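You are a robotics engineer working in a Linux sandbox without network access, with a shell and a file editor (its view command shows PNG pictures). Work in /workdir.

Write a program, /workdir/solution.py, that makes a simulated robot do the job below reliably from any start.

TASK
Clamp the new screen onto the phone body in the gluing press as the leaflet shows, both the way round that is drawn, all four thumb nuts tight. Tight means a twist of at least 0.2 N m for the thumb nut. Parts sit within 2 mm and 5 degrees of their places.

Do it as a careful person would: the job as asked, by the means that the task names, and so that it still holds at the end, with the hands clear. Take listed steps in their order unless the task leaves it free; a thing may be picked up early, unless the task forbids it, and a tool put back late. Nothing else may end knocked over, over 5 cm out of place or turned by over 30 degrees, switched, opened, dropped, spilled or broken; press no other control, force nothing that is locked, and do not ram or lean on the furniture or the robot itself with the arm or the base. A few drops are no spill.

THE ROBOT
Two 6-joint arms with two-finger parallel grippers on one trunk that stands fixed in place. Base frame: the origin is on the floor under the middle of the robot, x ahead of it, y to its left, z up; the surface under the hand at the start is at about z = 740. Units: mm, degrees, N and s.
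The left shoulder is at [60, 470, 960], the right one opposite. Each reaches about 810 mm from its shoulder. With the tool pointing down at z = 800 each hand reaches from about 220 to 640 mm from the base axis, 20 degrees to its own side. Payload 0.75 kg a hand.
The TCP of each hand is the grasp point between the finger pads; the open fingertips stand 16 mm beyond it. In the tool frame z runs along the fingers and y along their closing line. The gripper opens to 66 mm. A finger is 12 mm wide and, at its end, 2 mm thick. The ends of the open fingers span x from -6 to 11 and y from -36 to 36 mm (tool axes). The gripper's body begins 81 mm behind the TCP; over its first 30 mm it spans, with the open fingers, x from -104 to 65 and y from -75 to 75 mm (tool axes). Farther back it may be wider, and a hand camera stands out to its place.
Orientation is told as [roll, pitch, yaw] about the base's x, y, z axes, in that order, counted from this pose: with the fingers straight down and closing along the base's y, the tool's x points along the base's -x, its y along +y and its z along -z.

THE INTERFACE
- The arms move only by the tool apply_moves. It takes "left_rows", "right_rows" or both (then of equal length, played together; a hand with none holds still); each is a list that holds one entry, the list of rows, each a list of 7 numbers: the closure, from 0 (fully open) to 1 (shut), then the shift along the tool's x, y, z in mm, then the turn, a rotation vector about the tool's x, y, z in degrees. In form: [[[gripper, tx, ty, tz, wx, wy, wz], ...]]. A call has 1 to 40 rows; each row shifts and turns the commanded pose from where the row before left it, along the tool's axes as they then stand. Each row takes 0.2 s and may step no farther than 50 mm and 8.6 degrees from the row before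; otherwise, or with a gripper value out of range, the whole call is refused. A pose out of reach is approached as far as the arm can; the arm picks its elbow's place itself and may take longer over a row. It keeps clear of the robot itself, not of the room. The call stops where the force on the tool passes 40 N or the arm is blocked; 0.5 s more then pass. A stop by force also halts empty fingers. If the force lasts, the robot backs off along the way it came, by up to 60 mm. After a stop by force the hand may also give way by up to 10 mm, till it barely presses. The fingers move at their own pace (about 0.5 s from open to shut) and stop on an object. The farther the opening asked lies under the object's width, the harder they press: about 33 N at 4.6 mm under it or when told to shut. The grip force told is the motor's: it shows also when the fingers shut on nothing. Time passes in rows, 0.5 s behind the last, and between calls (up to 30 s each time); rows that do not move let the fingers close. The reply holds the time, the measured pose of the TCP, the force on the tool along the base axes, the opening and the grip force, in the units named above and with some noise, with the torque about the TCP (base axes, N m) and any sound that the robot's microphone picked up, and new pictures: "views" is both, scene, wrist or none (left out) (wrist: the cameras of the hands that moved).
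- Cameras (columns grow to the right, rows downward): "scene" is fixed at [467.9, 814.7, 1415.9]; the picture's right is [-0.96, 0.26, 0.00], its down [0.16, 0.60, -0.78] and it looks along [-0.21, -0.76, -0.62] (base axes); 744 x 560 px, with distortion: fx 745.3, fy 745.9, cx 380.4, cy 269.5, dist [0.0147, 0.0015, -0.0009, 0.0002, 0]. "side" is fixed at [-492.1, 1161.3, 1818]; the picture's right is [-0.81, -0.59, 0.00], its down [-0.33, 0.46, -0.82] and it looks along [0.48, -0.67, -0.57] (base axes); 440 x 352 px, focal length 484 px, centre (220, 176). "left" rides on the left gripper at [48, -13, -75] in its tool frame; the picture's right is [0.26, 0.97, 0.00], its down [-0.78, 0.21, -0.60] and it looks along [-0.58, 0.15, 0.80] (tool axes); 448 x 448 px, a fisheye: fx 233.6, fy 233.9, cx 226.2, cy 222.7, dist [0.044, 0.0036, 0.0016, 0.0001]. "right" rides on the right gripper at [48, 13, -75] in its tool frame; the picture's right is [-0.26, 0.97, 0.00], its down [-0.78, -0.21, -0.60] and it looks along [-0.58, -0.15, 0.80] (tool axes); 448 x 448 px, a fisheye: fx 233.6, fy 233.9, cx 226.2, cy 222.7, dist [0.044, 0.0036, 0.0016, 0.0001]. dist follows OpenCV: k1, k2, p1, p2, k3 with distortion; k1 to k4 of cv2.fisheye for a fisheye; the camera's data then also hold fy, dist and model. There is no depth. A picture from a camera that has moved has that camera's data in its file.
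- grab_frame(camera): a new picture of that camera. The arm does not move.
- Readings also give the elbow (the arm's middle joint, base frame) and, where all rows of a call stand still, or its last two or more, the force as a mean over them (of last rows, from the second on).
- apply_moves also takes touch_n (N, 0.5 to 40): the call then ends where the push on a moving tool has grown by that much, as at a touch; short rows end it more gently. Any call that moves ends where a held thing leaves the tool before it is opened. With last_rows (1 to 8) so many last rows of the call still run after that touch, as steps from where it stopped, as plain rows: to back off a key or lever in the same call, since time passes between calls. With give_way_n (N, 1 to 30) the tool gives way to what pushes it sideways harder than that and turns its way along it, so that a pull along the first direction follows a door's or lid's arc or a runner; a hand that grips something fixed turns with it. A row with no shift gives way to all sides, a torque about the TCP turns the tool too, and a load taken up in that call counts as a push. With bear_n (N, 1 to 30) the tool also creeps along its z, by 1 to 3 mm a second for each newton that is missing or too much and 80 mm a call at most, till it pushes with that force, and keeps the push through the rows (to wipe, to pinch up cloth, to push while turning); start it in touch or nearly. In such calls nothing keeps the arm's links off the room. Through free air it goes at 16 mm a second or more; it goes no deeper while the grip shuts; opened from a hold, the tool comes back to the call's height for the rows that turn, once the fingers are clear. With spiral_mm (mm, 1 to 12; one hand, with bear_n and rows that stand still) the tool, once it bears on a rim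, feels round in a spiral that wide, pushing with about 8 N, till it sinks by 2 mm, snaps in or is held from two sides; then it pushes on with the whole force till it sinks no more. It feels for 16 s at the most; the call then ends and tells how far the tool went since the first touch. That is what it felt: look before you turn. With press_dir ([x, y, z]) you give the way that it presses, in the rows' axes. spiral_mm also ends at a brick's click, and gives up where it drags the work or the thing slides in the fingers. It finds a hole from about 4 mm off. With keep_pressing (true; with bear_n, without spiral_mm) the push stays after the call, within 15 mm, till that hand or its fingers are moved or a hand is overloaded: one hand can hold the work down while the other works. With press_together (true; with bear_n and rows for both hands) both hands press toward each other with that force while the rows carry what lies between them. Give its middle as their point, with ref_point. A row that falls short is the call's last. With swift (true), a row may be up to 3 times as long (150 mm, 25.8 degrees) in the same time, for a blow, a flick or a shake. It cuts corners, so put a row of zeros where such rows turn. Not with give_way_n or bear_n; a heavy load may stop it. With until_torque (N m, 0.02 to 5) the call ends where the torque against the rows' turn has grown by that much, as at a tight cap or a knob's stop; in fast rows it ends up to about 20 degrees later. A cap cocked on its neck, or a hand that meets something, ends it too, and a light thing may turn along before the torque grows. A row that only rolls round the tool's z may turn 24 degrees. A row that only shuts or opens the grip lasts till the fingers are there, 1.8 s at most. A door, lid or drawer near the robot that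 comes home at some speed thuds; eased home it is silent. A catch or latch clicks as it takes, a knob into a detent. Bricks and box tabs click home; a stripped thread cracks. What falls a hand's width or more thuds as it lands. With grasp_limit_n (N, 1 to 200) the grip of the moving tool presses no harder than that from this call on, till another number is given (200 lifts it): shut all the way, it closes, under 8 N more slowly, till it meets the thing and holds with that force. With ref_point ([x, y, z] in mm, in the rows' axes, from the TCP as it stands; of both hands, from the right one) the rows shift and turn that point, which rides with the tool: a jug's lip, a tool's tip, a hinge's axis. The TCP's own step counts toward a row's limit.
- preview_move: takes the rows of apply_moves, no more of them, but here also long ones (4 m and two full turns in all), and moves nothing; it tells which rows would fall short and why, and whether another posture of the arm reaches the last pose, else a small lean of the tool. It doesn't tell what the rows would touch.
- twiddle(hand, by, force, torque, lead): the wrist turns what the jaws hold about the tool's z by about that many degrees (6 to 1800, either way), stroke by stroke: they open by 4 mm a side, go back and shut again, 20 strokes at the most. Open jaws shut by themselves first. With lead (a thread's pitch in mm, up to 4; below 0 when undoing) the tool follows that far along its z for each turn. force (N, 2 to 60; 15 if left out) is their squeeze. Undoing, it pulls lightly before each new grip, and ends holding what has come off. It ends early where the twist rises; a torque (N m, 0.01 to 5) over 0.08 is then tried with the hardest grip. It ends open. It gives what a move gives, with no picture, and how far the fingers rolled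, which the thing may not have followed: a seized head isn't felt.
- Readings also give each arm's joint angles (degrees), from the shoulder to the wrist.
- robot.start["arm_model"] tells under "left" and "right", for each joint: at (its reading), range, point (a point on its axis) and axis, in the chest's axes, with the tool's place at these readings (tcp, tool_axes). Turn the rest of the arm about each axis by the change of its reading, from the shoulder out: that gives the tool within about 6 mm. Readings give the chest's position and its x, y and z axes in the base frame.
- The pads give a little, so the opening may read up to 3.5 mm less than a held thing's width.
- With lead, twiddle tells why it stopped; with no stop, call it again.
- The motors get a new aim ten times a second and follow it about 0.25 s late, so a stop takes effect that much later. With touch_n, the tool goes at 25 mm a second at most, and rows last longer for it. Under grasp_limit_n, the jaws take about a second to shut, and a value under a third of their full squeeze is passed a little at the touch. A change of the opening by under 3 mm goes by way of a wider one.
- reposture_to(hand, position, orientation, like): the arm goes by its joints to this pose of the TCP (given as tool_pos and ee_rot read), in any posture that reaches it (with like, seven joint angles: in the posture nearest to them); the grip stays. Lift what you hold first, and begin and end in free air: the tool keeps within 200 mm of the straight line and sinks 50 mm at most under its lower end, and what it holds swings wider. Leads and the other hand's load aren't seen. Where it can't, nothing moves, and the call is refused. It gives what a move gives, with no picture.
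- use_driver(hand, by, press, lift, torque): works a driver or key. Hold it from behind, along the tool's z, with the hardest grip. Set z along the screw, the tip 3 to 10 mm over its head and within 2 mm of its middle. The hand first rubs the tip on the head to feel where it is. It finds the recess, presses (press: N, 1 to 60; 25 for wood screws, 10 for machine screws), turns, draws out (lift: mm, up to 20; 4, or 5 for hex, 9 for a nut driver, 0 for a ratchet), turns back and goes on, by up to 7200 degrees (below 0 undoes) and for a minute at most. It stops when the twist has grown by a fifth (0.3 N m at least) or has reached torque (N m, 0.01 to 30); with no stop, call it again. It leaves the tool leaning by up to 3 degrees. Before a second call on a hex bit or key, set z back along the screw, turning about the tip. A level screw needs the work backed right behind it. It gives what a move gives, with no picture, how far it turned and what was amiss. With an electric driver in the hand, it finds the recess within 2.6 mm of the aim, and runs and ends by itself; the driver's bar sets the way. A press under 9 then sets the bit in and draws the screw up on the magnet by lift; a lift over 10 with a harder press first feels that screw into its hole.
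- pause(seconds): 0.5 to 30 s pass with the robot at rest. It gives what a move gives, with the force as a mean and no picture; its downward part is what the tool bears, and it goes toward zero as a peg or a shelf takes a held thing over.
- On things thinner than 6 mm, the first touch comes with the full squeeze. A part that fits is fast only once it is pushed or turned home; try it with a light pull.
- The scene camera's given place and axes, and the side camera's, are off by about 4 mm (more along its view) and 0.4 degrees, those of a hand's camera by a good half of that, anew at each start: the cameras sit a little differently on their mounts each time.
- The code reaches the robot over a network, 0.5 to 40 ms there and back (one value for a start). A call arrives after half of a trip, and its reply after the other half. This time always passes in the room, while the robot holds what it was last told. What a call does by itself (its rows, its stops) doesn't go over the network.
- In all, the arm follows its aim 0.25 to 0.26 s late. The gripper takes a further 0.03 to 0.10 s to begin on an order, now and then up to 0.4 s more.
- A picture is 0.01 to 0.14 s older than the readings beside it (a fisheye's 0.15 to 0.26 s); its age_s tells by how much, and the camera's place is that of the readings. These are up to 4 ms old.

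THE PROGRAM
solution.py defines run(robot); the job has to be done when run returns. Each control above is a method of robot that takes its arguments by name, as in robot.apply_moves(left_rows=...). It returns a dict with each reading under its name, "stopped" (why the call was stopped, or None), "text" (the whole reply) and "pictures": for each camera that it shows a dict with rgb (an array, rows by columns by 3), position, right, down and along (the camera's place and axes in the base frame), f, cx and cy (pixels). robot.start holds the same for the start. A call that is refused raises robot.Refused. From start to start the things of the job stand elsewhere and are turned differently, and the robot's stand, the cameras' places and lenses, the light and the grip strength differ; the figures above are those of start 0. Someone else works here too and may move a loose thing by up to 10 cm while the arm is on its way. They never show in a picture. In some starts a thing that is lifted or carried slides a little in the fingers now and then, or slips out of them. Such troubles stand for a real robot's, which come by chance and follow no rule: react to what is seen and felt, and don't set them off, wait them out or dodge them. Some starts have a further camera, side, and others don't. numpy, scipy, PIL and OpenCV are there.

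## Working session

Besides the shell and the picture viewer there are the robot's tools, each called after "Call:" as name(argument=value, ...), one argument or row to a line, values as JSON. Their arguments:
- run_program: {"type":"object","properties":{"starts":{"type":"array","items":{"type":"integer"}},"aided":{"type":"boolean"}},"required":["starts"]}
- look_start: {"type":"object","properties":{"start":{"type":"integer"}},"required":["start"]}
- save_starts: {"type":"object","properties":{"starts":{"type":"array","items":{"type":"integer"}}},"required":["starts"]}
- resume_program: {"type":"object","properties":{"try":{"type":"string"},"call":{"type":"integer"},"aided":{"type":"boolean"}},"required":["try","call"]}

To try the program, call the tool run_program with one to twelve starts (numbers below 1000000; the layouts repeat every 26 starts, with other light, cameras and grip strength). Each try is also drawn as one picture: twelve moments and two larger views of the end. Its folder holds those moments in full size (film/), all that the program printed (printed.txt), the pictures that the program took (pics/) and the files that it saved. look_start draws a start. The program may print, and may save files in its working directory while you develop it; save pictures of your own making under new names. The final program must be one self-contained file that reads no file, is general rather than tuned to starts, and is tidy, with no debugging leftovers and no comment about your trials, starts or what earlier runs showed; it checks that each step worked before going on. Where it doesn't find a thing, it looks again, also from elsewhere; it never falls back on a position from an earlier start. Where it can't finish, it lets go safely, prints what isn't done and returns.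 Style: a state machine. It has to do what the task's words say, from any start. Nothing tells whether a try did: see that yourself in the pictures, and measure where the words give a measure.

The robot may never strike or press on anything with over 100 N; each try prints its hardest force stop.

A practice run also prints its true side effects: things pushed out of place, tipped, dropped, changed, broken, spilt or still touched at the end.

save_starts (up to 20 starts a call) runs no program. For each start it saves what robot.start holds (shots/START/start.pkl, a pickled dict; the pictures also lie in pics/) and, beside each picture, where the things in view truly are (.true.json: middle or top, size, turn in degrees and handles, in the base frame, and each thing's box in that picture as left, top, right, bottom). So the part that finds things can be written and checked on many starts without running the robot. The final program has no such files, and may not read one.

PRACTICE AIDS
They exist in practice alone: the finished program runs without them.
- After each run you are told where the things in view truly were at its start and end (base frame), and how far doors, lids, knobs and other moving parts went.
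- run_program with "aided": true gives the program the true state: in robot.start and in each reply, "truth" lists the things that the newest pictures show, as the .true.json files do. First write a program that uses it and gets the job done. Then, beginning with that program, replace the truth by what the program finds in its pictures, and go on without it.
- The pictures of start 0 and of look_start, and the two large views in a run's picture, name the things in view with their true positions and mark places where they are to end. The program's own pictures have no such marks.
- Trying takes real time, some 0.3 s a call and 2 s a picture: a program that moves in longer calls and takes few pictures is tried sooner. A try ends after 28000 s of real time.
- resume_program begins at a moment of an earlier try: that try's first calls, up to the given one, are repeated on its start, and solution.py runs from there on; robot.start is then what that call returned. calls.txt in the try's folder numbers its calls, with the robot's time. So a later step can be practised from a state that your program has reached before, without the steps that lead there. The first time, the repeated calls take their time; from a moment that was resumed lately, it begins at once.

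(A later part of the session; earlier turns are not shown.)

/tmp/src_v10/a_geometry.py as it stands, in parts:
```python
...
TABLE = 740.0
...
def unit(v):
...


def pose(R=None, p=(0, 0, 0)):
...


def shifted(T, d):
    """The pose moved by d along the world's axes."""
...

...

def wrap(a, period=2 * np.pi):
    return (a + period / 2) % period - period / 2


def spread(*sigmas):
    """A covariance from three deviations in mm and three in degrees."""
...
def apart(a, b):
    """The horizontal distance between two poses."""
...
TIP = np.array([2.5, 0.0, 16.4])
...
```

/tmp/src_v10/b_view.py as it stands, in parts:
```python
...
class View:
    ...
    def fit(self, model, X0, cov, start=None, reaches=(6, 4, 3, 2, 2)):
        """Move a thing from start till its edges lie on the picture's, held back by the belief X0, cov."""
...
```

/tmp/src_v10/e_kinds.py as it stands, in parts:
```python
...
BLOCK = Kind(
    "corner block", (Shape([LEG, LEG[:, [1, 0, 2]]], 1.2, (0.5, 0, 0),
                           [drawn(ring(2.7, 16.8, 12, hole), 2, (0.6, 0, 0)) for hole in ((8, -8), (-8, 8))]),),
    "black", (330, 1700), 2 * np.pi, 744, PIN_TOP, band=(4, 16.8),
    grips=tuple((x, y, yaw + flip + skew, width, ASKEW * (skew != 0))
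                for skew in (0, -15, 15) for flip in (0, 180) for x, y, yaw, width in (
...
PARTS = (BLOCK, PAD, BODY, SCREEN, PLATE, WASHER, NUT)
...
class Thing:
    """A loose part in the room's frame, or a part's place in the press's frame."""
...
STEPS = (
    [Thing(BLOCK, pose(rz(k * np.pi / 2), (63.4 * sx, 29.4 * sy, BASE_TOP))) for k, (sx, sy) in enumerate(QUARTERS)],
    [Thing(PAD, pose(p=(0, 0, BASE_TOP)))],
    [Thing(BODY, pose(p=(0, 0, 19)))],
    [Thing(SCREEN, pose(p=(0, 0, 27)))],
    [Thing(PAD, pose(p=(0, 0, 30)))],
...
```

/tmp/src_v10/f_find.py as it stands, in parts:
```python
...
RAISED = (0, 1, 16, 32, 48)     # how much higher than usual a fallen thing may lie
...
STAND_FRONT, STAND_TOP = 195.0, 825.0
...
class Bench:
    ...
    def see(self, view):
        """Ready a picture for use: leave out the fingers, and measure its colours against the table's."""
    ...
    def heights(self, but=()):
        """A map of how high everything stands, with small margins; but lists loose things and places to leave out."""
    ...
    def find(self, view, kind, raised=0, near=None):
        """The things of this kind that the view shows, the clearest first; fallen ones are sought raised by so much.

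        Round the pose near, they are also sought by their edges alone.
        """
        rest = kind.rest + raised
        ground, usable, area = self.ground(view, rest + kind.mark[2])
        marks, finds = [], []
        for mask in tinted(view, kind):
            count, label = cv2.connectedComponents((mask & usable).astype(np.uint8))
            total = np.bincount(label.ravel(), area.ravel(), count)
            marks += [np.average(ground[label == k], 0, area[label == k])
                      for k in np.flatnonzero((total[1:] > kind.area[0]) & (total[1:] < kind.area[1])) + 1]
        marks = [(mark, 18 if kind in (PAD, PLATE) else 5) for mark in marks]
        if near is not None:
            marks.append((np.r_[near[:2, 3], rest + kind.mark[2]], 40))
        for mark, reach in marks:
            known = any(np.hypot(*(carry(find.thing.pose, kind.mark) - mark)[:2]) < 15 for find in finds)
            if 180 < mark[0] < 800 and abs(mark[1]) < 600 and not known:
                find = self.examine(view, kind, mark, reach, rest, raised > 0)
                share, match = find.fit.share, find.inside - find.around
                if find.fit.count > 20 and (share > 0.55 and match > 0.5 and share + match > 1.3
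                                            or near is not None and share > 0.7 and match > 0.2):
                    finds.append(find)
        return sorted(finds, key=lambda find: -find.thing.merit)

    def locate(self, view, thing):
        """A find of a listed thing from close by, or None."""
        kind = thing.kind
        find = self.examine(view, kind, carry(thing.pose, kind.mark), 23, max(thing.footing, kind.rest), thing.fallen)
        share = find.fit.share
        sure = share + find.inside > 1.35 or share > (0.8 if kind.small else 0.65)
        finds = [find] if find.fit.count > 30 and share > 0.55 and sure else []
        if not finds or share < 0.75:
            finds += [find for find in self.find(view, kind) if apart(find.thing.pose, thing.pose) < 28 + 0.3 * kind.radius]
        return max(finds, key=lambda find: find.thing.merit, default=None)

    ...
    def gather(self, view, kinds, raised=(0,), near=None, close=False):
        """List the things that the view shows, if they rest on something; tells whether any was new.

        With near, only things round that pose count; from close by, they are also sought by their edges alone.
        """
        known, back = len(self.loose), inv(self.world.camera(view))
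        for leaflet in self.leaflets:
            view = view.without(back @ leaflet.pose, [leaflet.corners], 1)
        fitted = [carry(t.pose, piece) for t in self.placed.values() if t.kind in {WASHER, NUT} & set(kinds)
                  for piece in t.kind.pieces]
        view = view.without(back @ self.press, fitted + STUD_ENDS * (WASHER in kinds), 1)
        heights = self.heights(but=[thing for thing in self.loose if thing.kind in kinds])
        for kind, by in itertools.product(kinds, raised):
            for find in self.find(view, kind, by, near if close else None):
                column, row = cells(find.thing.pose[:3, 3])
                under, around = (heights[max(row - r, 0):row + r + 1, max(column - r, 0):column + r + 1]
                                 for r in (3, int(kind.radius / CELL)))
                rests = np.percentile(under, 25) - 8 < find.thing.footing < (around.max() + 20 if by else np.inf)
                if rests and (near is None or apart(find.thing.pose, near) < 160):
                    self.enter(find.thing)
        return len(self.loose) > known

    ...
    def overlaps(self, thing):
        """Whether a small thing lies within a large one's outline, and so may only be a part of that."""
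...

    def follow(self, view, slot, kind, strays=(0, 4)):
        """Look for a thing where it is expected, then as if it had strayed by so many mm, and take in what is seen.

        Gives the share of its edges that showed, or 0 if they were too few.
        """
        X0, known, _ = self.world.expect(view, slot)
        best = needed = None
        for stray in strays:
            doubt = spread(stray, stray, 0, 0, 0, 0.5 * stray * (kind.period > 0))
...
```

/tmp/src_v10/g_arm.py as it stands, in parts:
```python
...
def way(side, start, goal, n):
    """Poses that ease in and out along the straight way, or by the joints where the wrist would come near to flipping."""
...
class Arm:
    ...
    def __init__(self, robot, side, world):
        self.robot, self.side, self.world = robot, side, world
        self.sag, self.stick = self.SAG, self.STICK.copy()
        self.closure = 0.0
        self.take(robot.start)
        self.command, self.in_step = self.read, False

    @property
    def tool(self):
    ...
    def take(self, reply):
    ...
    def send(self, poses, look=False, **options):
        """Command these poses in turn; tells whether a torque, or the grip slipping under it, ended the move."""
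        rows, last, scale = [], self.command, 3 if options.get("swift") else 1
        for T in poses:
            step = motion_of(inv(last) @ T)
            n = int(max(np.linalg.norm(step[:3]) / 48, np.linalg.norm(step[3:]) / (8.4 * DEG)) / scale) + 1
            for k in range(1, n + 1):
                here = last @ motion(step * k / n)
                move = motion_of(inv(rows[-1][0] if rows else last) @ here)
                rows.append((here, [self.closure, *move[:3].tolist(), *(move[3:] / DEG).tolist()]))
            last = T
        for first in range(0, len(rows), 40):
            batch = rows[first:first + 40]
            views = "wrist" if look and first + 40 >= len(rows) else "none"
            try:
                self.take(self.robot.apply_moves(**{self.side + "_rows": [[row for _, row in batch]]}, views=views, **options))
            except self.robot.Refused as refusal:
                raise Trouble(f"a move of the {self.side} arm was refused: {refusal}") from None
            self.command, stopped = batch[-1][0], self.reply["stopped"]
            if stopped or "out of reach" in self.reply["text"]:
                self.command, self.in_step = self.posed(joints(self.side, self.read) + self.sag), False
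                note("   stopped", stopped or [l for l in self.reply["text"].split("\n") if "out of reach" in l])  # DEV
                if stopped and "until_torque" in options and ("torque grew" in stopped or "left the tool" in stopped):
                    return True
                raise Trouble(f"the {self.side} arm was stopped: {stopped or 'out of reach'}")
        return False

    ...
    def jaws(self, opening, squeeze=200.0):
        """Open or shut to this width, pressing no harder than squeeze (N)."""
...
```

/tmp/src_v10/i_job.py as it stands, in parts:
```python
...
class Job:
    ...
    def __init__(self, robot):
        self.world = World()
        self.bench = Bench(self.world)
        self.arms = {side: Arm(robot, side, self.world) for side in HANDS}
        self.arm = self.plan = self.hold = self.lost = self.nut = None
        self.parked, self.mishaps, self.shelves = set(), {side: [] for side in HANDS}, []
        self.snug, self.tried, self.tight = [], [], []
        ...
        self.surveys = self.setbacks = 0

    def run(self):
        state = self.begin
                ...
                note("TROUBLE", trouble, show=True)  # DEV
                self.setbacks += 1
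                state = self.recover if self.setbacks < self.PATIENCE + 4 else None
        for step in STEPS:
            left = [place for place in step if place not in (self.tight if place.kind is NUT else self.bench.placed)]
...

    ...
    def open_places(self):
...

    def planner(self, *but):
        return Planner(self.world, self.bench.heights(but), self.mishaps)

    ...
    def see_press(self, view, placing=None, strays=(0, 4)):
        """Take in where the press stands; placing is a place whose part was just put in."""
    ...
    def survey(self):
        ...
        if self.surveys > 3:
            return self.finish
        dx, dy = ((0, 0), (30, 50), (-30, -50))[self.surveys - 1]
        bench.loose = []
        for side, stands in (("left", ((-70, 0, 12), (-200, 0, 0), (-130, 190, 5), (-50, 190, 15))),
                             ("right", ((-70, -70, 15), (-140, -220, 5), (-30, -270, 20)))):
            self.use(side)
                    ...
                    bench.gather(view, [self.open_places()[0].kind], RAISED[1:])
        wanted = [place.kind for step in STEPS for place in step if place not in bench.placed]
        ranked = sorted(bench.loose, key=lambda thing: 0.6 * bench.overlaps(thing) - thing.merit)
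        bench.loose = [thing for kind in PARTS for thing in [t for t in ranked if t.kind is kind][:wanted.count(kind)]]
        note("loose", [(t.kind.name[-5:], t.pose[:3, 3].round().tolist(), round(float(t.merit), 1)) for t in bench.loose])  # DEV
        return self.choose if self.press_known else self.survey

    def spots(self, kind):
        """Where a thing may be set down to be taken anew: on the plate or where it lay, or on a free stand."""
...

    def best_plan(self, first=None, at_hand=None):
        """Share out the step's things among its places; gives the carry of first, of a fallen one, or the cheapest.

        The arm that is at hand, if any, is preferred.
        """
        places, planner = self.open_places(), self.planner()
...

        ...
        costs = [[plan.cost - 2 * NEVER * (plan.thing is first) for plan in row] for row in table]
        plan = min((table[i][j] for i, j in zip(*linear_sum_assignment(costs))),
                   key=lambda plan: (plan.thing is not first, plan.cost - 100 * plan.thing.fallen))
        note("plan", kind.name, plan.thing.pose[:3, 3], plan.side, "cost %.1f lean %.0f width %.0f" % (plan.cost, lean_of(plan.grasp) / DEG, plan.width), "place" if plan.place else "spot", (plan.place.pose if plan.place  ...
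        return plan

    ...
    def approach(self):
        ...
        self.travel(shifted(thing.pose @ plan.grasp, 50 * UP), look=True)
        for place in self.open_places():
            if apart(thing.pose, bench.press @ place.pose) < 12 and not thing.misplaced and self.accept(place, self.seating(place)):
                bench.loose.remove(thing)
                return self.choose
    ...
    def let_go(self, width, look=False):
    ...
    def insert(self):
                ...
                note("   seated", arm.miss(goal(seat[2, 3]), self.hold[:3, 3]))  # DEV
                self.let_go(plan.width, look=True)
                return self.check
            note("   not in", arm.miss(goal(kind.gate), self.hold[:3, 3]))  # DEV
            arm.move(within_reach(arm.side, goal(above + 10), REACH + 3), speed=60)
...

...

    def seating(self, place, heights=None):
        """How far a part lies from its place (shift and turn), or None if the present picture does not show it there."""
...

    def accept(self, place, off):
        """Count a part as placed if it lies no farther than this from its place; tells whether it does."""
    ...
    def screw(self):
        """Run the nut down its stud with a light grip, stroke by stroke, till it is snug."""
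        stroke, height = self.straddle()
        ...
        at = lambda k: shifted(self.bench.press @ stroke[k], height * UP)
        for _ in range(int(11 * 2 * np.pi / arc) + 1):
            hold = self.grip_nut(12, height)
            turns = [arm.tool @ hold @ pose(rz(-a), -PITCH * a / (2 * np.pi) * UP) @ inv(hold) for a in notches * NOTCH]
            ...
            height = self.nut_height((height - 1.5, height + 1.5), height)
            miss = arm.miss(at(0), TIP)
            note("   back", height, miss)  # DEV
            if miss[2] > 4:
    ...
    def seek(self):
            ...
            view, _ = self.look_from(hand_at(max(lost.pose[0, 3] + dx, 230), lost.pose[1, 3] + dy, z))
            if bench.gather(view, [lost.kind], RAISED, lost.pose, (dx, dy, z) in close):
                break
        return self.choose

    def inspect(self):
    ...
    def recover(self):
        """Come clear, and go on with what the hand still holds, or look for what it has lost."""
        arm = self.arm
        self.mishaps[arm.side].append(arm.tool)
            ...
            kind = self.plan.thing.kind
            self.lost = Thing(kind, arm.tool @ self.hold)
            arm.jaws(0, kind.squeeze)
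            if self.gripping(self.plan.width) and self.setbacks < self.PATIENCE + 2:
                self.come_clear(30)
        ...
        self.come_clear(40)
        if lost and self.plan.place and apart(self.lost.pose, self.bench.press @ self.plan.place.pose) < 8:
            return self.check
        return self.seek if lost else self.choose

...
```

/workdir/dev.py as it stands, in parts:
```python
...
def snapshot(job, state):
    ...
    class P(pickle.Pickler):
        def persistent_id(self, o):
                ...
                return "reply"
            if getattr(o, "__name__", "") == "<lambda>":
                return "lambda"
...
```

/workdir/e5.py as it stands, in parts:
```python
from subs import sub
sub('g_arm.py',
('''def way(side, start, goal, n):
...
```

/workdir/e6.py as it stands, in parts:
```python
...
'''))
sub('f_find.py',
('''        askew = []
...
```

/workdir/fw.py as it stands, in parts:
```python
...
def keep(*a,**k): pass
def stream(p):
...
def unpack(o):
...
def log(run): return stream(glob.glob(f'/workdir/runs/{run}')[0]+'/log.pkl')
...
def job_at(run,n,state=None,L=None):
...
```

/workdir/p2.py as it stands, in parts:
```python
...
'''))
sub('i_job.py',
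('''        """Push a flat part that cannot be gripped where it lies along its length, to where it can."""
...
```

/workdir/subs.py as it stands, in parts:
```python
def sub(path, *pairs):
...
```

```bash
cd /workdir; python - <<'EOF'
from subs import sub
sub('a_geometry.py',('''def wrap(a, period=2 * np.pi):
    return (a + period / 2) % period - period / 2


''',''))
sub('g_arm.py',('''        self.take(robot.start)
        self.command, self.in_step = self.read, False
''','''        self.take(robot.start)
        self.command = self.set_out = self.read
        self.in_step = False
'''),('''        rows, last, scale = [], self.command, 3 if options.get("swift") else 1
''','''        rows, last, scale = [], self.command, 3 if options.get("swift") else 1
        self.set_out = self.read
'''))
sub('f_find.py',('''                if find.fit.count > 20 and (share > 0.55 and match > 0.5 and share + match > 1.3
                                            or near is not None and share > 0.7 and match > 0.2):
''','''                if find.fit.count > 20 and (share > self.least_share(find) and match > 0.5 and share + match > 1.3
                                            or near is not None and share > 0.7 and match > 0.2):
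'''),('''find.fit.count > 30 and share > 0.55 and sure''','''find.fit.count > 30 and share > self.least_share(find) and sure'''),
('''    def follow(self, view, slot''','''    def least_share(self, find):
        """The share of a find's edges that has to show."""
        return 0.7 if find.thing.kind is BLOCK and self.overlaps(find.thing) else 0.55

    def follow(self, view, slot'''))
sub('i_job.py',
('''        self.arm = self.plan = self.hold = self.lost = self.nut = None
''','''        self.arm = self.plan = self.hold = self.lost = self.nut = self.stopped_in = None
'''),
('''                self.setbacks += 1
                state = self.recover if''','''                self.setbacks += 1
                self.stopped_in = self.stopped_in if state == self.recover else state
                state = self.recover if'''),
('''                self.let_go(plan.width, look=True)
                return self.check
''','''                return self.release
'''),
('''    def seating(self, place''','''    def release(self):
        """Let go of the thing in its place."""
        self.let_go(self.plan.width, look=True)
        return self.check

    def seating(self, place'''),
('''            self.lost = Thing(kind, arm.tool @ self.hold)
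            arm.jaws(0, kind.squeeze)
''','''            back = (arm.set_out - arm.read)[:3, 3] * (1, 1, 0)
            self.lost = Thing(kind, shifted(arm.tool @ self.hold, min(0.75 * np.linalg.norm(back), 90) * unit(back)))
            arm.jaws(0, kind.squeeze)
'''),
('''        """Come clear, and go on with what the hand still holds, or look for what it has lost."""
''','''        """Come clear, and go on with what the hand still holds, or look for what it has let go or lost on its way."""
'''),
('''        if lost and self.plan.place and apart(self.lost.pose, self.bench.press @ self.plan.place.pose) < 8:
            return self.check
''','''        over_place = lost and self.plan.place and apart(self.lost.pose, self.bench.press @ self.plan.place.pose) < 8
        if over_place or self.stopped_in in (self.release, self.check):
            return self.check
'''),
('''            return self.finish
        self.plan = self.best_plan(thing)
        return self.approach if''','''            return self.finish
        if self.setbacks > 4 * (self.surveys + 1):
            return self.survey
        self.plan = self.best_plan(thing)
        return self.approach if'''),
('''        plan = min((table[i][j] for i, j in zip(*linear_sum_assignment(costs))),
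                   key=lambda plan: (plan.thing is not first, plan.cost - 100 * plan.thing.fallen))
''','''        urgent = [thing for thing in things if thing.fallen or self.places_at(thing)]
        plan = min((table[i][j] for i, j in zip(*linear_sum_assignment(costs))),
                   key=lambda plan: (plan.thing is not first, plan.cost - 100 * (plan.thing in urgent)))
'''),
('''gives the carry of first, of a fallen one, or the cheapest.

        The arm that is at hand, if any, is preferred.
''','''gives the carry of first, or else the cheapest.

        Things that have fallen or lie in the press come before others.  The arm at hand, if any, is preferred.
'''),
('''        for place in self.open_places():
            if apart(thing.pose, bench.press @ place.pose) < 12 and not thing.misplaced and self.accept(place, self.seating(place)):
''','''        for place in self.places_at(thing):
            if not thing.misplaced and self.accept(place, self.seating(place)):
'''),
('''    def planner(self, *but):''','''    def places_at(self, thing):
        """The open places that a loose thing may already lie in."""
        return [place for place in self.open_places() if apart(thing.pose, self.bench.press @ place.pose) < 12]

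    def planner(self, *but):'''),
('''        for _ in range(int(11 * 2 * np.pi / arc) + 1):
            hold''','''        at_seat = 0.0
        for _ in range(int(11 * 2 * np.pi / arc) + 1):
            hold'''),
('''            miss = arm.miss(at(0), TIP)
''','''            at_seat = (at_seat + arc) * (height < 0.2)
            if at_seat > 3 * np.pi:
                break
            miss = arm.miss(at(0), TIP)
'''),
('''till it is snug."""''','''till it is snug or is seen to stay at its seat."""'''),
)
s=open('dev.py').read()
s=s.replace('''== "<lambda>":''','''== "<lambda>" or isinstance(getattr(o, "__self__", None), Job):''')
open('dev.py','w').write(s)
EOF
grep -n "^@dataclass" -A1 src/i_job.py src/e_kinds.py; sed -n '/def screw/,/return self.choose/p' src/i_job.py
cat > t135.py <<'EOF'
exec(open('fw.py').read())
r='028_start107';L=log(r)
for n in (135,149,151,153,157,159,165,169):
    J=job_at(r,n-1,'seek',L);s=list(L[n]['pictures'])[0];J.arm=J.arms[s];J.arm.take(unpack(L[n]));v=J.see();J.see_press(v);B=J.bench
    B.gather(v,[BLOCK],RAISED,J.lost.pose,n in(135,149,151,153,159,165))
    print(n,J.lost.pose[:3,3].round(),[(t.pose[:3,3].round(),round(float(t.merit),2)) for t in B.loose if t.kind is BLOCK])
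for n in (137,160,171):
    J=job_at(r,n-1,'approach',L);s=list(L[n]['pictures'])[0];J.arm=J.arms[s];J.arm.take(unpack(L[n]));f=J.bench.locate(J.see(),J.plan.thing);print(n,f and f.fit.share)
EOF
python t135.py
```

```text
src/i_job.py:5:@dataclass
src/i_job.py-6-class Plan:
--
src/e_kinds.py:5:@dataclass(eq=False)
src/e_kinds.py-6-class Kind:
--
src/e_kinds.py:118:@dataclass(eq=False)
src/e_kinds.py-119-class Thing:
    def screw(self):
        """Run the nut down its stud with a light grip, stroke by stroke, till it is snug or is seen to stay at its seat."""
        stroke, height = self.straddle()
        arm, arc = self.arm, (len(stroke) - 1) * NOTCH
        notches = np.arange(len(stroke))[::-3 if lean_of(stroke[0]) < 5 * DEG else -2][::-1]
        at = lambda k: shifted(self.bench.press @ stroke[k], height * UP)
        at_seat = 0.0
        for _ in range(int(11 * 2 * np.pi / arc) + 1):
            hold = self.grip_nut(12, height)
            turns = [arm.tool @ hold @ pose(rz(-a), -PITCH * a / (2 * np.pi) * UP) @ inv(hold) for a in notches * NOTCH]
            if arm.trace(turns, free=False, swift=True, until_torque=self.SNUG) or arm.twist > self.SNUG:
                break
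            note("   turned", arm.twist, arm.lag() / DEG, arm.miss(turns[-1], TIP)[:3])  # DEV
            height = max(height - PITCH * arc / (2 * np.pi), 0)
            arm.relax()
            arm.jaws(gape(NUT_WIDTH))
            arm.trace([at(k) for k in (*notches[::-1], 0)], free=False, swift=True, look=True)
            height = self.nut_height((height - 1.5, height + 1.5), height)
            at_seat = (at_seat + arc) * (height < 0.2)
            if at_seat > 3 * np.pi:
                break
            miss = arm.miss(at(0), TIP)
            note("   back", height, miss)  # DEV
            if miss[2] > 4:
                self.come_round(at(0))
            elif np.hypot(*miss[:2]) > 2.5 or miss[2] < -2.5:
                arm.aim(at(0), TIP, across=1.8, lean=2.5, yaw=4)
                arm.lower(at(0), TIP, slack=1.5, push=5)
        else:
            raise Trouble("the thumb nut does not come to its seat")
        note("   snug", arm.twist, joints(arm.side, arm.read)[5] / DEG)  # DEV
        self.let_go(NUT_WIDTH, look=True)
        if self.nut_height((0, 3, 6), height) < 3.5:
            self.snug.append(self.nut)
        else:
            self.setbacks += 1
        arm.get_in_step()
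        return self.choose
135 [256.  26. 776.] [(array([194., -95., 777.]), 1.71), (array([ 274., -100.,  744.]), 1.67), (array([265., 169., 757.]), 1.56), (array([194.,  43., 798.]), 1.36)]
149 [264. 176. 755.] [(array([194., -95., 777.]), 1.71), (array([ 274., -100.,  744.]), 1.67), (array([194.,  43., 798.]), 1.36), (array([249.,  62., 778.]), 1.29)]
151 [249.  62. 778.] [(array([194., -95., 777.]), 1.71), (array([ 274., -100.,  744.]), 1.67), (array([194.,  43., 798.]), 1.36)]
153 [258.  21. 787.] [(array([194., -95., 777.]), 1.71), (array([ 274., -100.,  744.]), 1.67), (array([261., 169., 768.]), 1.25), (array([192.,  33., 791.]), 1.55)]
157 [258.  21. 787.] [(array([194., -95., 777.]), 1.71), (array([ 274., -100.,  744.]), 1.67), (array([194.,  43., 798.]), 1.36), (array([261., 169., 768.]), 1.25), (array([243.,  -8., 792.]), 1.46)]
159 [261. 169. 768.] [(array([194., -95., 777.]), 1.71), (array([192.,  33., 791.]), 1.55), (array([274., -98., 744.]), 1.75), (array([243.,  -8., 792.]), 1.46), (array([248.,  61., 778.]), 1.17)]
165 [257.  37. 784.] [(array([194., -95., 777.]), 1.71), (array([192.,  33., 791.]), 1.55), (array([274., -98., 744.]), 1.75), (array([243.,  -8., 792.]), 1.46)]
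169 [257.  37. 784.] [(array([194., -95., 777.]), 1.71), (array([192.,  33., 791.]), 1.55), (array([274., -98., 744.]), 1.75), (array([241.,  -5., 796.]), 1.48)]
137 None
160 None
171 None
```

```bash
cd /workdir; python - <<'EOF'
from subs import sub
sub('f_find.py',('share > self.least_share(find) and match','share > 0.55 and match'),('share > self.least_share(find) and sure','share > 0.55 and sure'),
('''    def least_share(self, find):
        """The share of a find's edges that has to show."""
        return 0.7 if find.thing.kind is BLOCK and self.overlaps(find.thing) else 0.55

''',''),
('''        heights = self.heights(but=[thing for thing in self.loose if thing.kind in kinds])
''','''        heights = self.heights(but=[thing for thing in self.loose if thing.kind in kinds])
        heights[heights == STAND_TOP] = TABLE - 5
'''),
('''        sure = share + find.inside > 1.35 or''','''        sure = share + find.inside - find.around * (kind is BLOCK) > 1.35 or'''))
sub('i_job.py',('''        wanted = [place.kind for step in STEPS for place in step if place not in bench.placed]
        ranked = sorted(bench.loose, key=lambda thing: 0.6 * bench.overlaps(thing) - thing.merit)
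        bench.loose = [thing for kind in PARTS for thing in [t for t in ranked if t.kind is kind][:wanted.count(kind)]]
''','''        self.shortlist()
'''),('''    def spots(self, kind):''','''    def shortlist(self):
        """Keep the likeliest finds of each kind, no more than are still wanted."""
        bench, mishaps = self.bench, sum(self.mishaps.values(), [])
        wanted = [place.kind for step in STEPS for place in step if place not in bench.placed]
        doubt = lambda t: 0.6 * bench.overlaps(t) + 0.2 * sum(apart(T, t.pose) < 25 for T in mishaps) - t.merit
        bench.loose = [thing for kind in PARTS
                       for thing in sorted((t for t in bench.loose if t.kind is kind), key=doubt)[:wanted.count(kind)]]

    def spots(self, kind):'''),
('''(dx, dy, z) in close):
                break
''','''(dx, dy, z) in close):
                break
        self.shortlist()
'''))
EOF
sed -i 's/^    print(n,J.lost/    J.shortlist();print(n,J.lost/' t135.py; python t135.py
python - <<'EOF'
exec(open('fw.py').read())
v=[]
for r in sorted(glob.glob('runs/02[568]_*')):
    N=open(r+'/notes.txt').read().split('\n');K=stream(r+'/keep.pkl')
    for l in N:
        if 'found off' in l:
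            n=int(l.split()[0]);d=[d for t,k,d in K if k==n and t=='trace' and d['what']=='find'][0]
            if d['kind']=='corner block' and d['share']<=.8: v.append((round(float(d['share']+d['extra']),2),round(float(d['share']),2),r[7]+'/'+r[14:]+':%d'%n))
print(len(v),sorted(v)[:8])
EOF
```

```text
135 [256.  26. 776.] [(array([194., -95., 777.]), 1.71)]
149 [264. 176. 755.] [(array([194., -95., 777.]), 1.71)]
151 [249.  62. 778.] [(array([194., -95., 777.]), 1.71)]
153 [258.  21. 787.] [(array([194., -95., 777.]), 1.71)]
157 [258.  21. 787.] [(array([194., -95., 777.]), 1.71)]
159 [261. 169. 768.] [(array([194., -95., 777.]), 1.71)]
165 [257.  37. 784.] [(array([194., -95., 777.]), 1.71)]
169 [257.  37. 784.] [(array([194., -95., 777.]), 1.71)]
137 None
160 0.5869565217391305
171 None
25 [(0.9, 0.32, '5/63:12'), (1.02, 0.31, '5/70:228'), (1.09, 0.63, '8/107:171'), (1.16, 0.56, '8/107:137'), (1.29, 0.73, '5/66:12'), (1.31, 0.7, '5/71:39'), (1.32, 0.62, '5/60:102'), (1.37, 0.59, '8/107:160')]
```

```bash
cd /workdir && ls && diff -u /tmp/src_v10/i_job.py src/i_job.py | head -300
```

```text
build.sh
cam.py
dev.py
e1.py
e2.py
e3.py
e4.py
e5.py
e6.py
exp.py
exp_body.py
exp_ik.py
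exp_nut.py
exp_shove.py
exp_topple.py
fit5.pkl
fit6.pkl
fw.py
lib
mkres.py
mont.py
p1.py
p2.py
pics
plot.py
replay.py
res.py
runs
seg.py
shots
show.py
show2.py
solution.py
src
st.py
start0
subs.py
t1.py
t10.py
t100.py
t101.py
t102.py
t103.py
t104.py
t105.py
t106.py
t107.py
t108.py
t109.py
t11.py
t110.py
t111.py
t112.py
t113.py
t114.py
t115.py
t116.py
t117.py
t118.py
t119.py
t12.py
t120.py
t121.py
t122.py
t123.py
t124.py
t125.py
t126.py
t127.py
t128.py
t129.py
t13.py
t130.py
t131.py
t132.py
t133.py
t134.py
t135.py
t14.py
t15.py
t16.py
t17.py
t18.py
t19.py
t2.py
t20.py
t21.py
t22.py
t23.py
t24.py
t25.py
t26.py
t27.py
t28.py
t29.py
t3.py
t30.py
t31.py
t32.py
t33.py
t34.py
t35.py
t36.py
t37.py
t38.py
t39.py
t4.py
t40.py
t41.py
t42.py
t43.py
t44.py
t45.py
t46.py
t47.py
t48.py
t49.py
t5.py
t50.py
t51.py
t52.py
t53.py
t54.py
t55.py
t56.py
t57.py
t58.py
t59.py
t6.py
t60.py
t61.py
t62.py
t63.py
t64.py
t65.py
t66.py
t67.py
t68.py
t69.py
t7.py
t70.py
t71.py
t72.py
t73.py
t74.py
t75.py
t76.py
t77.py
t78.py
t79.py
t8.py
t80.py
t81.py
t82.py
t83.py
t84.py
t85.py
t86.py
t87.py
t88.py
t89.py
t9.py
t90.py
t91.py
t92.py
t93.py
t94.py
t95.py
t96.py
t97.py
t98.py
t99.py
v
w17.pkl
z.py
--- /tmp/src_v10/i_job.py	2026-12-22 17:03:15.189677841 +0000
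+++ src/i_job.py	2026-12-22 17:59:58.073107245 +0000
@@ -28,7 +28,7 @@
         self.world = World()
         self.bench = Bench(self.world)
         self.arms = {side: Arm(robot, side, self.world) for side in HANDS}
-        self.arm = self.plan = self.hold = self.lost = self.nut = None
+        self.arm = self.plan = self.hold = self.lost = self.nut = self.stopped_in = None
         self.parked, self.mishaps, self.shelves = set(), {side: [] for side in HANDS}, []
         self.snug, self.tried, self.tight = [], [], []
         self.press_known = self.press_sought = self.press_drawn = self.hold_clear = False
@@ -43,6 +43,7 @@
             except Trouble as trouble:
                 note("TROUBLE", trouble, show=True)  # DEV
                 self.setbacks += 1
+                self.stopped_in = self.stopped_in if state == self.recover else state
                 state = self.recover if self.setbacks < self.PATIENCE + 4 else None
         for step in STEPS:
             left = [place for place in step if place not in (self.tight if place.kind is NUT else self.bench.placed)]
@@ -54,6 +55,10 @@
     def open_places(self):
         return next((left for step in STEPS for left in [[p for p in step if p not in self.bench.placed]] if left), [])
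 
+    def places_at(self, thing):
+        """The open places that a loose thing may already lie in."""
+        return [place for place in self.open_places() if apart(thing.pose, self.bench.press @ place.pose) < 12]
+
     def planner(self, *but):
         return Planner(self.world, self.bench.heights(but), self.mishaps)
 
@@ -190,12 +195,18 @@
                 bench.gather(view, PARTS)
                 if bench.placed:
                     bench.gather(view, [self.open_places()[0].kind], RAISED[1:])
-        wanted = [place.kind for step in STEPS for place in step if place not in bench.placed]
-        ranked = sorted(bench.loose, key=lambda thing: 0.6 * bench.overlaps(thing) - thing.merit)
-        bench.loose = [thing for kind in PARTS for thing in [t for t in ranked if t.kind is kind][:wanted.count(kind)]]
+        self.shortlist()
         note("loose", [(t.kind.name[-5:], t.pose[:3, 3].round().tolist(), round(float(t.merit), 1)) for t in bench.loose])  # DEV
         return self.choose if self.press_known else self.survey
 
+    def shortlist(self):
+        """Keep the likeliest finds of each kind, no more than are still wanted."""
+        bench, mishaps = self.bench, sum(self.mishaps.values(), [])
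+        wanted = [place.kind for step in STEPS for place in step if place not in bench.placed]
+        doubt = lambda t: 0.6 * bench.overlaps(t) + 0.2 * sum(apart(T, t.pose) < 25 for T in mishaps) - t.merit
+        bench.loose = [thing for kind in PARTS
+                       for thing in sorted((t for t in bench.loose if t.kind is kind), key=doubt)[:wanted.count(kind)]]
+
     def spots(self, kind):
         """Where a thing may be set down to be taken anew: on the plate or where it lay, or on a free stand."""
         if not kind.small:
@@ -207,9 +218,9 @@
         return [T for T in spots if all(apart(T, t.pose) > 45 for t in self.bench.loose if t.kind.small)]
 
     def best_plan(self, first=None, at_hand=None):
-        """Share out the step's things among its places; gives the carry of first, of a fallen one, or the cheapest.
+        """Share out the step's things among its places; gives the carry of first, or else the cheapest.
 
-        The arm that is at hand, if any, is preferred.
+        Things that have fallen or lie in the press come before others.  The arm at hand, if any, is preferred.
         """
         places, planner = self.open_places(), self.planner()
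         kind = places[0].kind
@@ -232,8 +243,9 @@
 
         table = [[carry_of(i, j) for j in range(len(places))] for i in range(len(things))]
         costs = [[plan.cost - 2 * NEVER * (plan.thing is first) for plan in row] for row in table]
+        urgent = [thing for thing in things if thing.fallen or self.places_at(thing)]
         plan = min((table[i][j] for i, j in zip(*linear_sum_assignment(costs))),
-                   key=lambda plan: (plan.thing is not first, plan.cost - 100 * plan.thing.fallen))
+                   key=lambda plan: (plan.thing is not first, plan.cost - 100 * (plan.thing in urgent)))
         note("plan", kind.name, plan.thing.pose[:3, 3], plan.side, "cost %.1f lean %.0f width %.0f" % (plan.cost, lean_of(plan.grasp) / DEG, plan.width), "place" if plan.place else "spot", (plan.place.pose if plan.place else plan.spot)[:2, 3])  # DEV
         return plan
 
@@ -291,8 +303,8 @@
         self.use(plan.side)
         self.arm.closure = 1 - gape(plan.width + 6) / WIDE
         self.travel(shifted(thing.pose @ plan.grasp, 50 * UP), look=True)
-        for place in self.open_places():
-            if apart(thing.pose, bench.press @ place.pose) < 12 and not thing.misplaced and self.accept(place, self.seating(place)):
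+        for place in self.places_at(thing):
+            if not thing.misplaced and self.accept(place, self.seating(place)):
                 bench.loose.remove(thing)
                 return self.choose
         view = self.see()
@@ -391,6 +403,8 @@
         self.bench.loose.append(thing)
         if self.setbacks >= self.PATIENCE:
             return self.finish
+        if self.setbacks > 4 * (self.surveys + 1):
+            return self.survey
         self.plan = self.best_plan(thing)
         return self.approach if self.plan.cost < NEVER else self.choose
 
@@ -430,8 +444,7 @@
             if stray < 1.5 + attempt / 2 and (self.catch_thread(goal(kind.gate), 1.5 + attempt) if kind is NUT
                                               else self.sink(goal, seat[2, 3])):
                 note("   seated", arm.miss(goal(seat[2, 3]), self.hold[:3, 3]))  # DEV
-                self.let_go(plan.width, look=True)
-                return self.check
+                return self.release
             note("   not in", arm.miss(goal(kind.gate), self.hold[:3, 3]))  # DEV
             arm.move(within_reach(arm.side, goal(above + 10), REACH + 3), speed=60)
         self.setbacks += 1
@@ -490,6 +503,11 @@
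             arm.lower(turned, foot, slack=2, push=12)
         return caught
 
+    def release(self):
+        """Let go of the thing in its place."""
+        self.let_go(self.plan.width, look=True)
+        return self.check
+
     def seating(self, place, heights=None):
         """How far a part lies from its place (shift and turn), or None if the present picture does not show it there."""
         kind, view = place.kind, self.see()
@@ -583,11 +601,12 @@
         return shifted(hold, -carry(hold, (0, 0, 9)) * (0, 1, 0))
 
     def screw(self):
-        """Run the nut down its stud with a light grip, stroke by stroke, till it is snug."""
+        """Run the nut down its stud with a light grip, stroke by stroke, till it is snug or is seen to stay at its seat."""
         stroke, height = self.straddle()
         arm, arc = self.arm, (len(stroke) - 1) * NOTCH
         notches = np.arange(len(stroke))[::-3 if lean_of(stroke[0]) < 5 * DEG else -2][::-1]
         at = lambda k: shifted(self.bench.press @ stroke[k], height * UP)
+        at_seat = 0.0
         for _ in range(int(11 * 2 * np.pi / arc) + 1):
             hold = self.grip_nut(12, height)
             turns = [arm.tool @ hold @ pose(rz(-a), -PITCH * a / (2 * np.pi) * UP) @ inv(hold) for a in notches * NOTCH]
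@@ -599,6 +618,9 @@
             arm.jaws(gape(NUT_WIDTH))
             arm.trace([at(k) for k in (*notches[::-1], 0)], free=False, swift=True, look=True)
             height = self.nut_height((height - 1.5, height + 1.5), height)
+            at_seat = (at_seat + arc) * (height < 0.2)
+            if at_seat > 3 * np.pi:
+                break
             miss = arm.miss(at(0), TIP)
             note("   back", height, miss)  # DEV
             if miss[2] > 4:
@@ -650,6 +672,7 @@
             view, _ = self.look_from(hand_at(max(lost.pose[0, 3] + dx, 230), lost.pose[1, 3] + dy, z))
             if bench.gather(view, [lost.kind], RAISED, lost.pose, (dx, dy, z) in close):
                 break
+        self.shortlist()
         return self.choose
 
     def inspect(self):
@@ -702,13 +725,14 @@
         return self.lay_down
 
     def recover(self):
-        """Come clear, and go on with what the hand still holds, or look for what it has lost."""
+        """Come clear, and go on with what the hand still holds, or look for what it has let go or lost on its way."""
         arm = self.arm
         self.mishaps[arm.side].append(arm.tool)
         self.jolt()
         if self.hold is not None:
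             kind = self.plan.thing.kind
-            self.lost = Thing(kind, arm.tool @ self.hold)
+            back = (arm.set_out - arm.read)[:3, 3] * (1, 1, 0)
+            self.lost = Thing(kind, shifted(arm.tool @ self.hold, min(0.75 * np.linalg.norm(back), 90) * unit(back)))
             arm.jaws(0, kind.squeeze)
             if self.gripping(self.plan.width) and self.setbacks < self.PATIENCE + 2:
                 self.come_clear(30)
@@ -716,7 +740,8 @@
         lost, self.hold = self.hold is not None, None
         arm.jaws(max(arm.opening + 13, WIDE * (1 - arm.closure)))
         self.come_clear(40)
-        if lost and self.plan.place and apart(self.lost.pose, self.bench.press @ self.plan.place.pose) < 8:
+        over_place = lost and self.plan.place and apart(self.lost.pose, self.bench.press @ self.plan.place.pose) < 8
+        if over_place or self.stopped_in in (self.release, self.check):
             return self.check
         return self.seek if lost else self.choose
 
```

```bash
cd /workdir && for f in a_geometry b_view c_shapes d_world e_kinds f_find g_arm h_plan; do diff -u /tmp/src_v10/$f.py src/$f.py; done; cat t135.py; cat build.sh; wc -l src/*.py
```

```text
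--- /tmp/src_v10/a_geometry.py	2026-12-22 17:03:15.189584661 +0000
+++ src/a_geometry.py	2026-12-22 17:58:55.399468024 +0000
@@ -108,10 +108,6 @@
     return np.arccos(np.minimum(1.0, np.abs(T[..., 2, 2])))
 
 
-def wrap(a, period=2 * np.pi):
-    return (a + period / 2) % period - period / 2
-
-
 def spread(*sigmas):
     """A covariance from three deviations in mm and three in degrees."""
     return np.diag(np.array(sigmas, float) * [1, 1, 1, DEG, DEG, DEG]) ** 2
--- /tmp/src_v10/f_find.py	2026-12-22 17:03:15.189660001 +0000
+++ src/f_find.py	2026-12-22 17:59:58.072816314 +0000
@@ -229,7 +229,7 @@
         kind = thing.kind
         find = self.examine(view, kind, carry(thing.pose, kind.mark), 23, max(thing.footing, kind.rest), thing.fallen)
         share = find.fit.share
-        sure = share + find.inside > 1.35 or share > (0.8 if kind.small else 0.65)
+        sure = share + find.inside - find.around * (kind is BLOCK) > 1.35 or share > (0.8 if kind.small else 0.65)
         finds = [find] if find.fit.count > 30 and share > 0.55 and sure else []
         if not finds or share < 0.75:
             finds += [find for find in self.find(view, kind) if apart(find.thing.pose, thing.pose) < 28 + 0.3 * kind.radius]
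@@ -252,6 +252,7 @@
                   for piece in t.kind.pieces]
         view = view.without(back @ self.press, fitted + STUD_ENDS * (WASHER in kinds), 1)
         heights = self.heights(but=[thing for thing in self.loose if thing.kind in kinds])
+        heights[heights == STAND_TOP] = TABLE - 5
         for kind, by in itertools.product(kinds, raised):
             for find in self.find(view, kind, by, near if close else None):
                 column, row = cells(find.thing.pose[:3, 3])
--- /tmp/src_v10/g_arm.py	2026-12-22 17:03:15.189597531 +0000
+++ src/g_arm.py	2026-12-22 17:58:55.399674594 +0000
@@ -29,7 +29,8 @@
         self.sag, self.stick = self.SAG, self.STICK.copy()
         self.closure = 0.0
         self.take(robot.start)
-        self.command, self.in_step = self.read, False
+        self.command = self.set_out = self.read
+        self.in_step = False
 
     @property
     def tool(self):
@@ -64,6 +65,7 @@
     def send(self, poses, look=False, **options):
         """Command these poses in turn; tells whether a torque, or the grip slipping under it, ended the move."""
         rows, last, scale = [], self.command, 3 if options.get("swift") else 1
+        self.set_out = self.read
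         for T in poses:
             step = motion_of(inv(last) @ T)
             n = int(max(np.linalg.norm(step[:3]) / 48, np.linalg.norm(step[3:]) / (8.4 * DEG)) / scale) + 1
exec(open('fw.py').read())
r='028_start107';L=log(r)
for n in (135,149,151,153,157,159,165,169):
    J=job_at(r,n-1,'seek',L);s=list(L[n]['pictures'])[0];J.arm=J.arms[s];J.arm.take(unpack(L[n]));v=J.see();J.see_press(v);B=J.bench
    B.gather(v,[BLOCK],RAISED,J.lost.pose,n in(135,149,151,153,159,165))
    J.shortlist();print(n,J.lost.pose[:3,3].round(),[(t.pose[:3,3].round(),round(float(t.merit),2)) for t in B.loose if t.kind is BLOCK])
for n in (137,160,171):
    J=job_at(r,n-1,'approach',L);s=list(L[n]['pictures'])[0];J.arm=J.arms[s];J.arm.take(unpack(L[n]));f=J.bench.locate(J.see(),J.plan.thing);print(n,f and f.fit.share)
#!/bin/bash
# build.sh [experiment files]: dev build; build.sh final: strips dev lines
cd /workdir
if [ "$1" = final ]; then cat src/[a-z]_*.py | grep -v '# DEV' > solution.py
else (cat src/[a-z]_*.py; echo; echo "_ALL_STEPS = STEPS"; [ -n "$1" ] && cat "$@"; cat dev.py) > solution.py; fi
python -m pyflakes solution.py 2>/dev/null; python -c "import ast;ast.parse(open('solution.py').read())"
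   201 src/a_geometry.py
   206 src/b_view.py
    93 src/c_shapes.py
    93 src/d_world.py
   174 src/e_kinds.py
   311 src/f_find.py
   218 src/g_arm.py
   153 src/h_plan.py
   759 src/i_job.py
  2208 total
```

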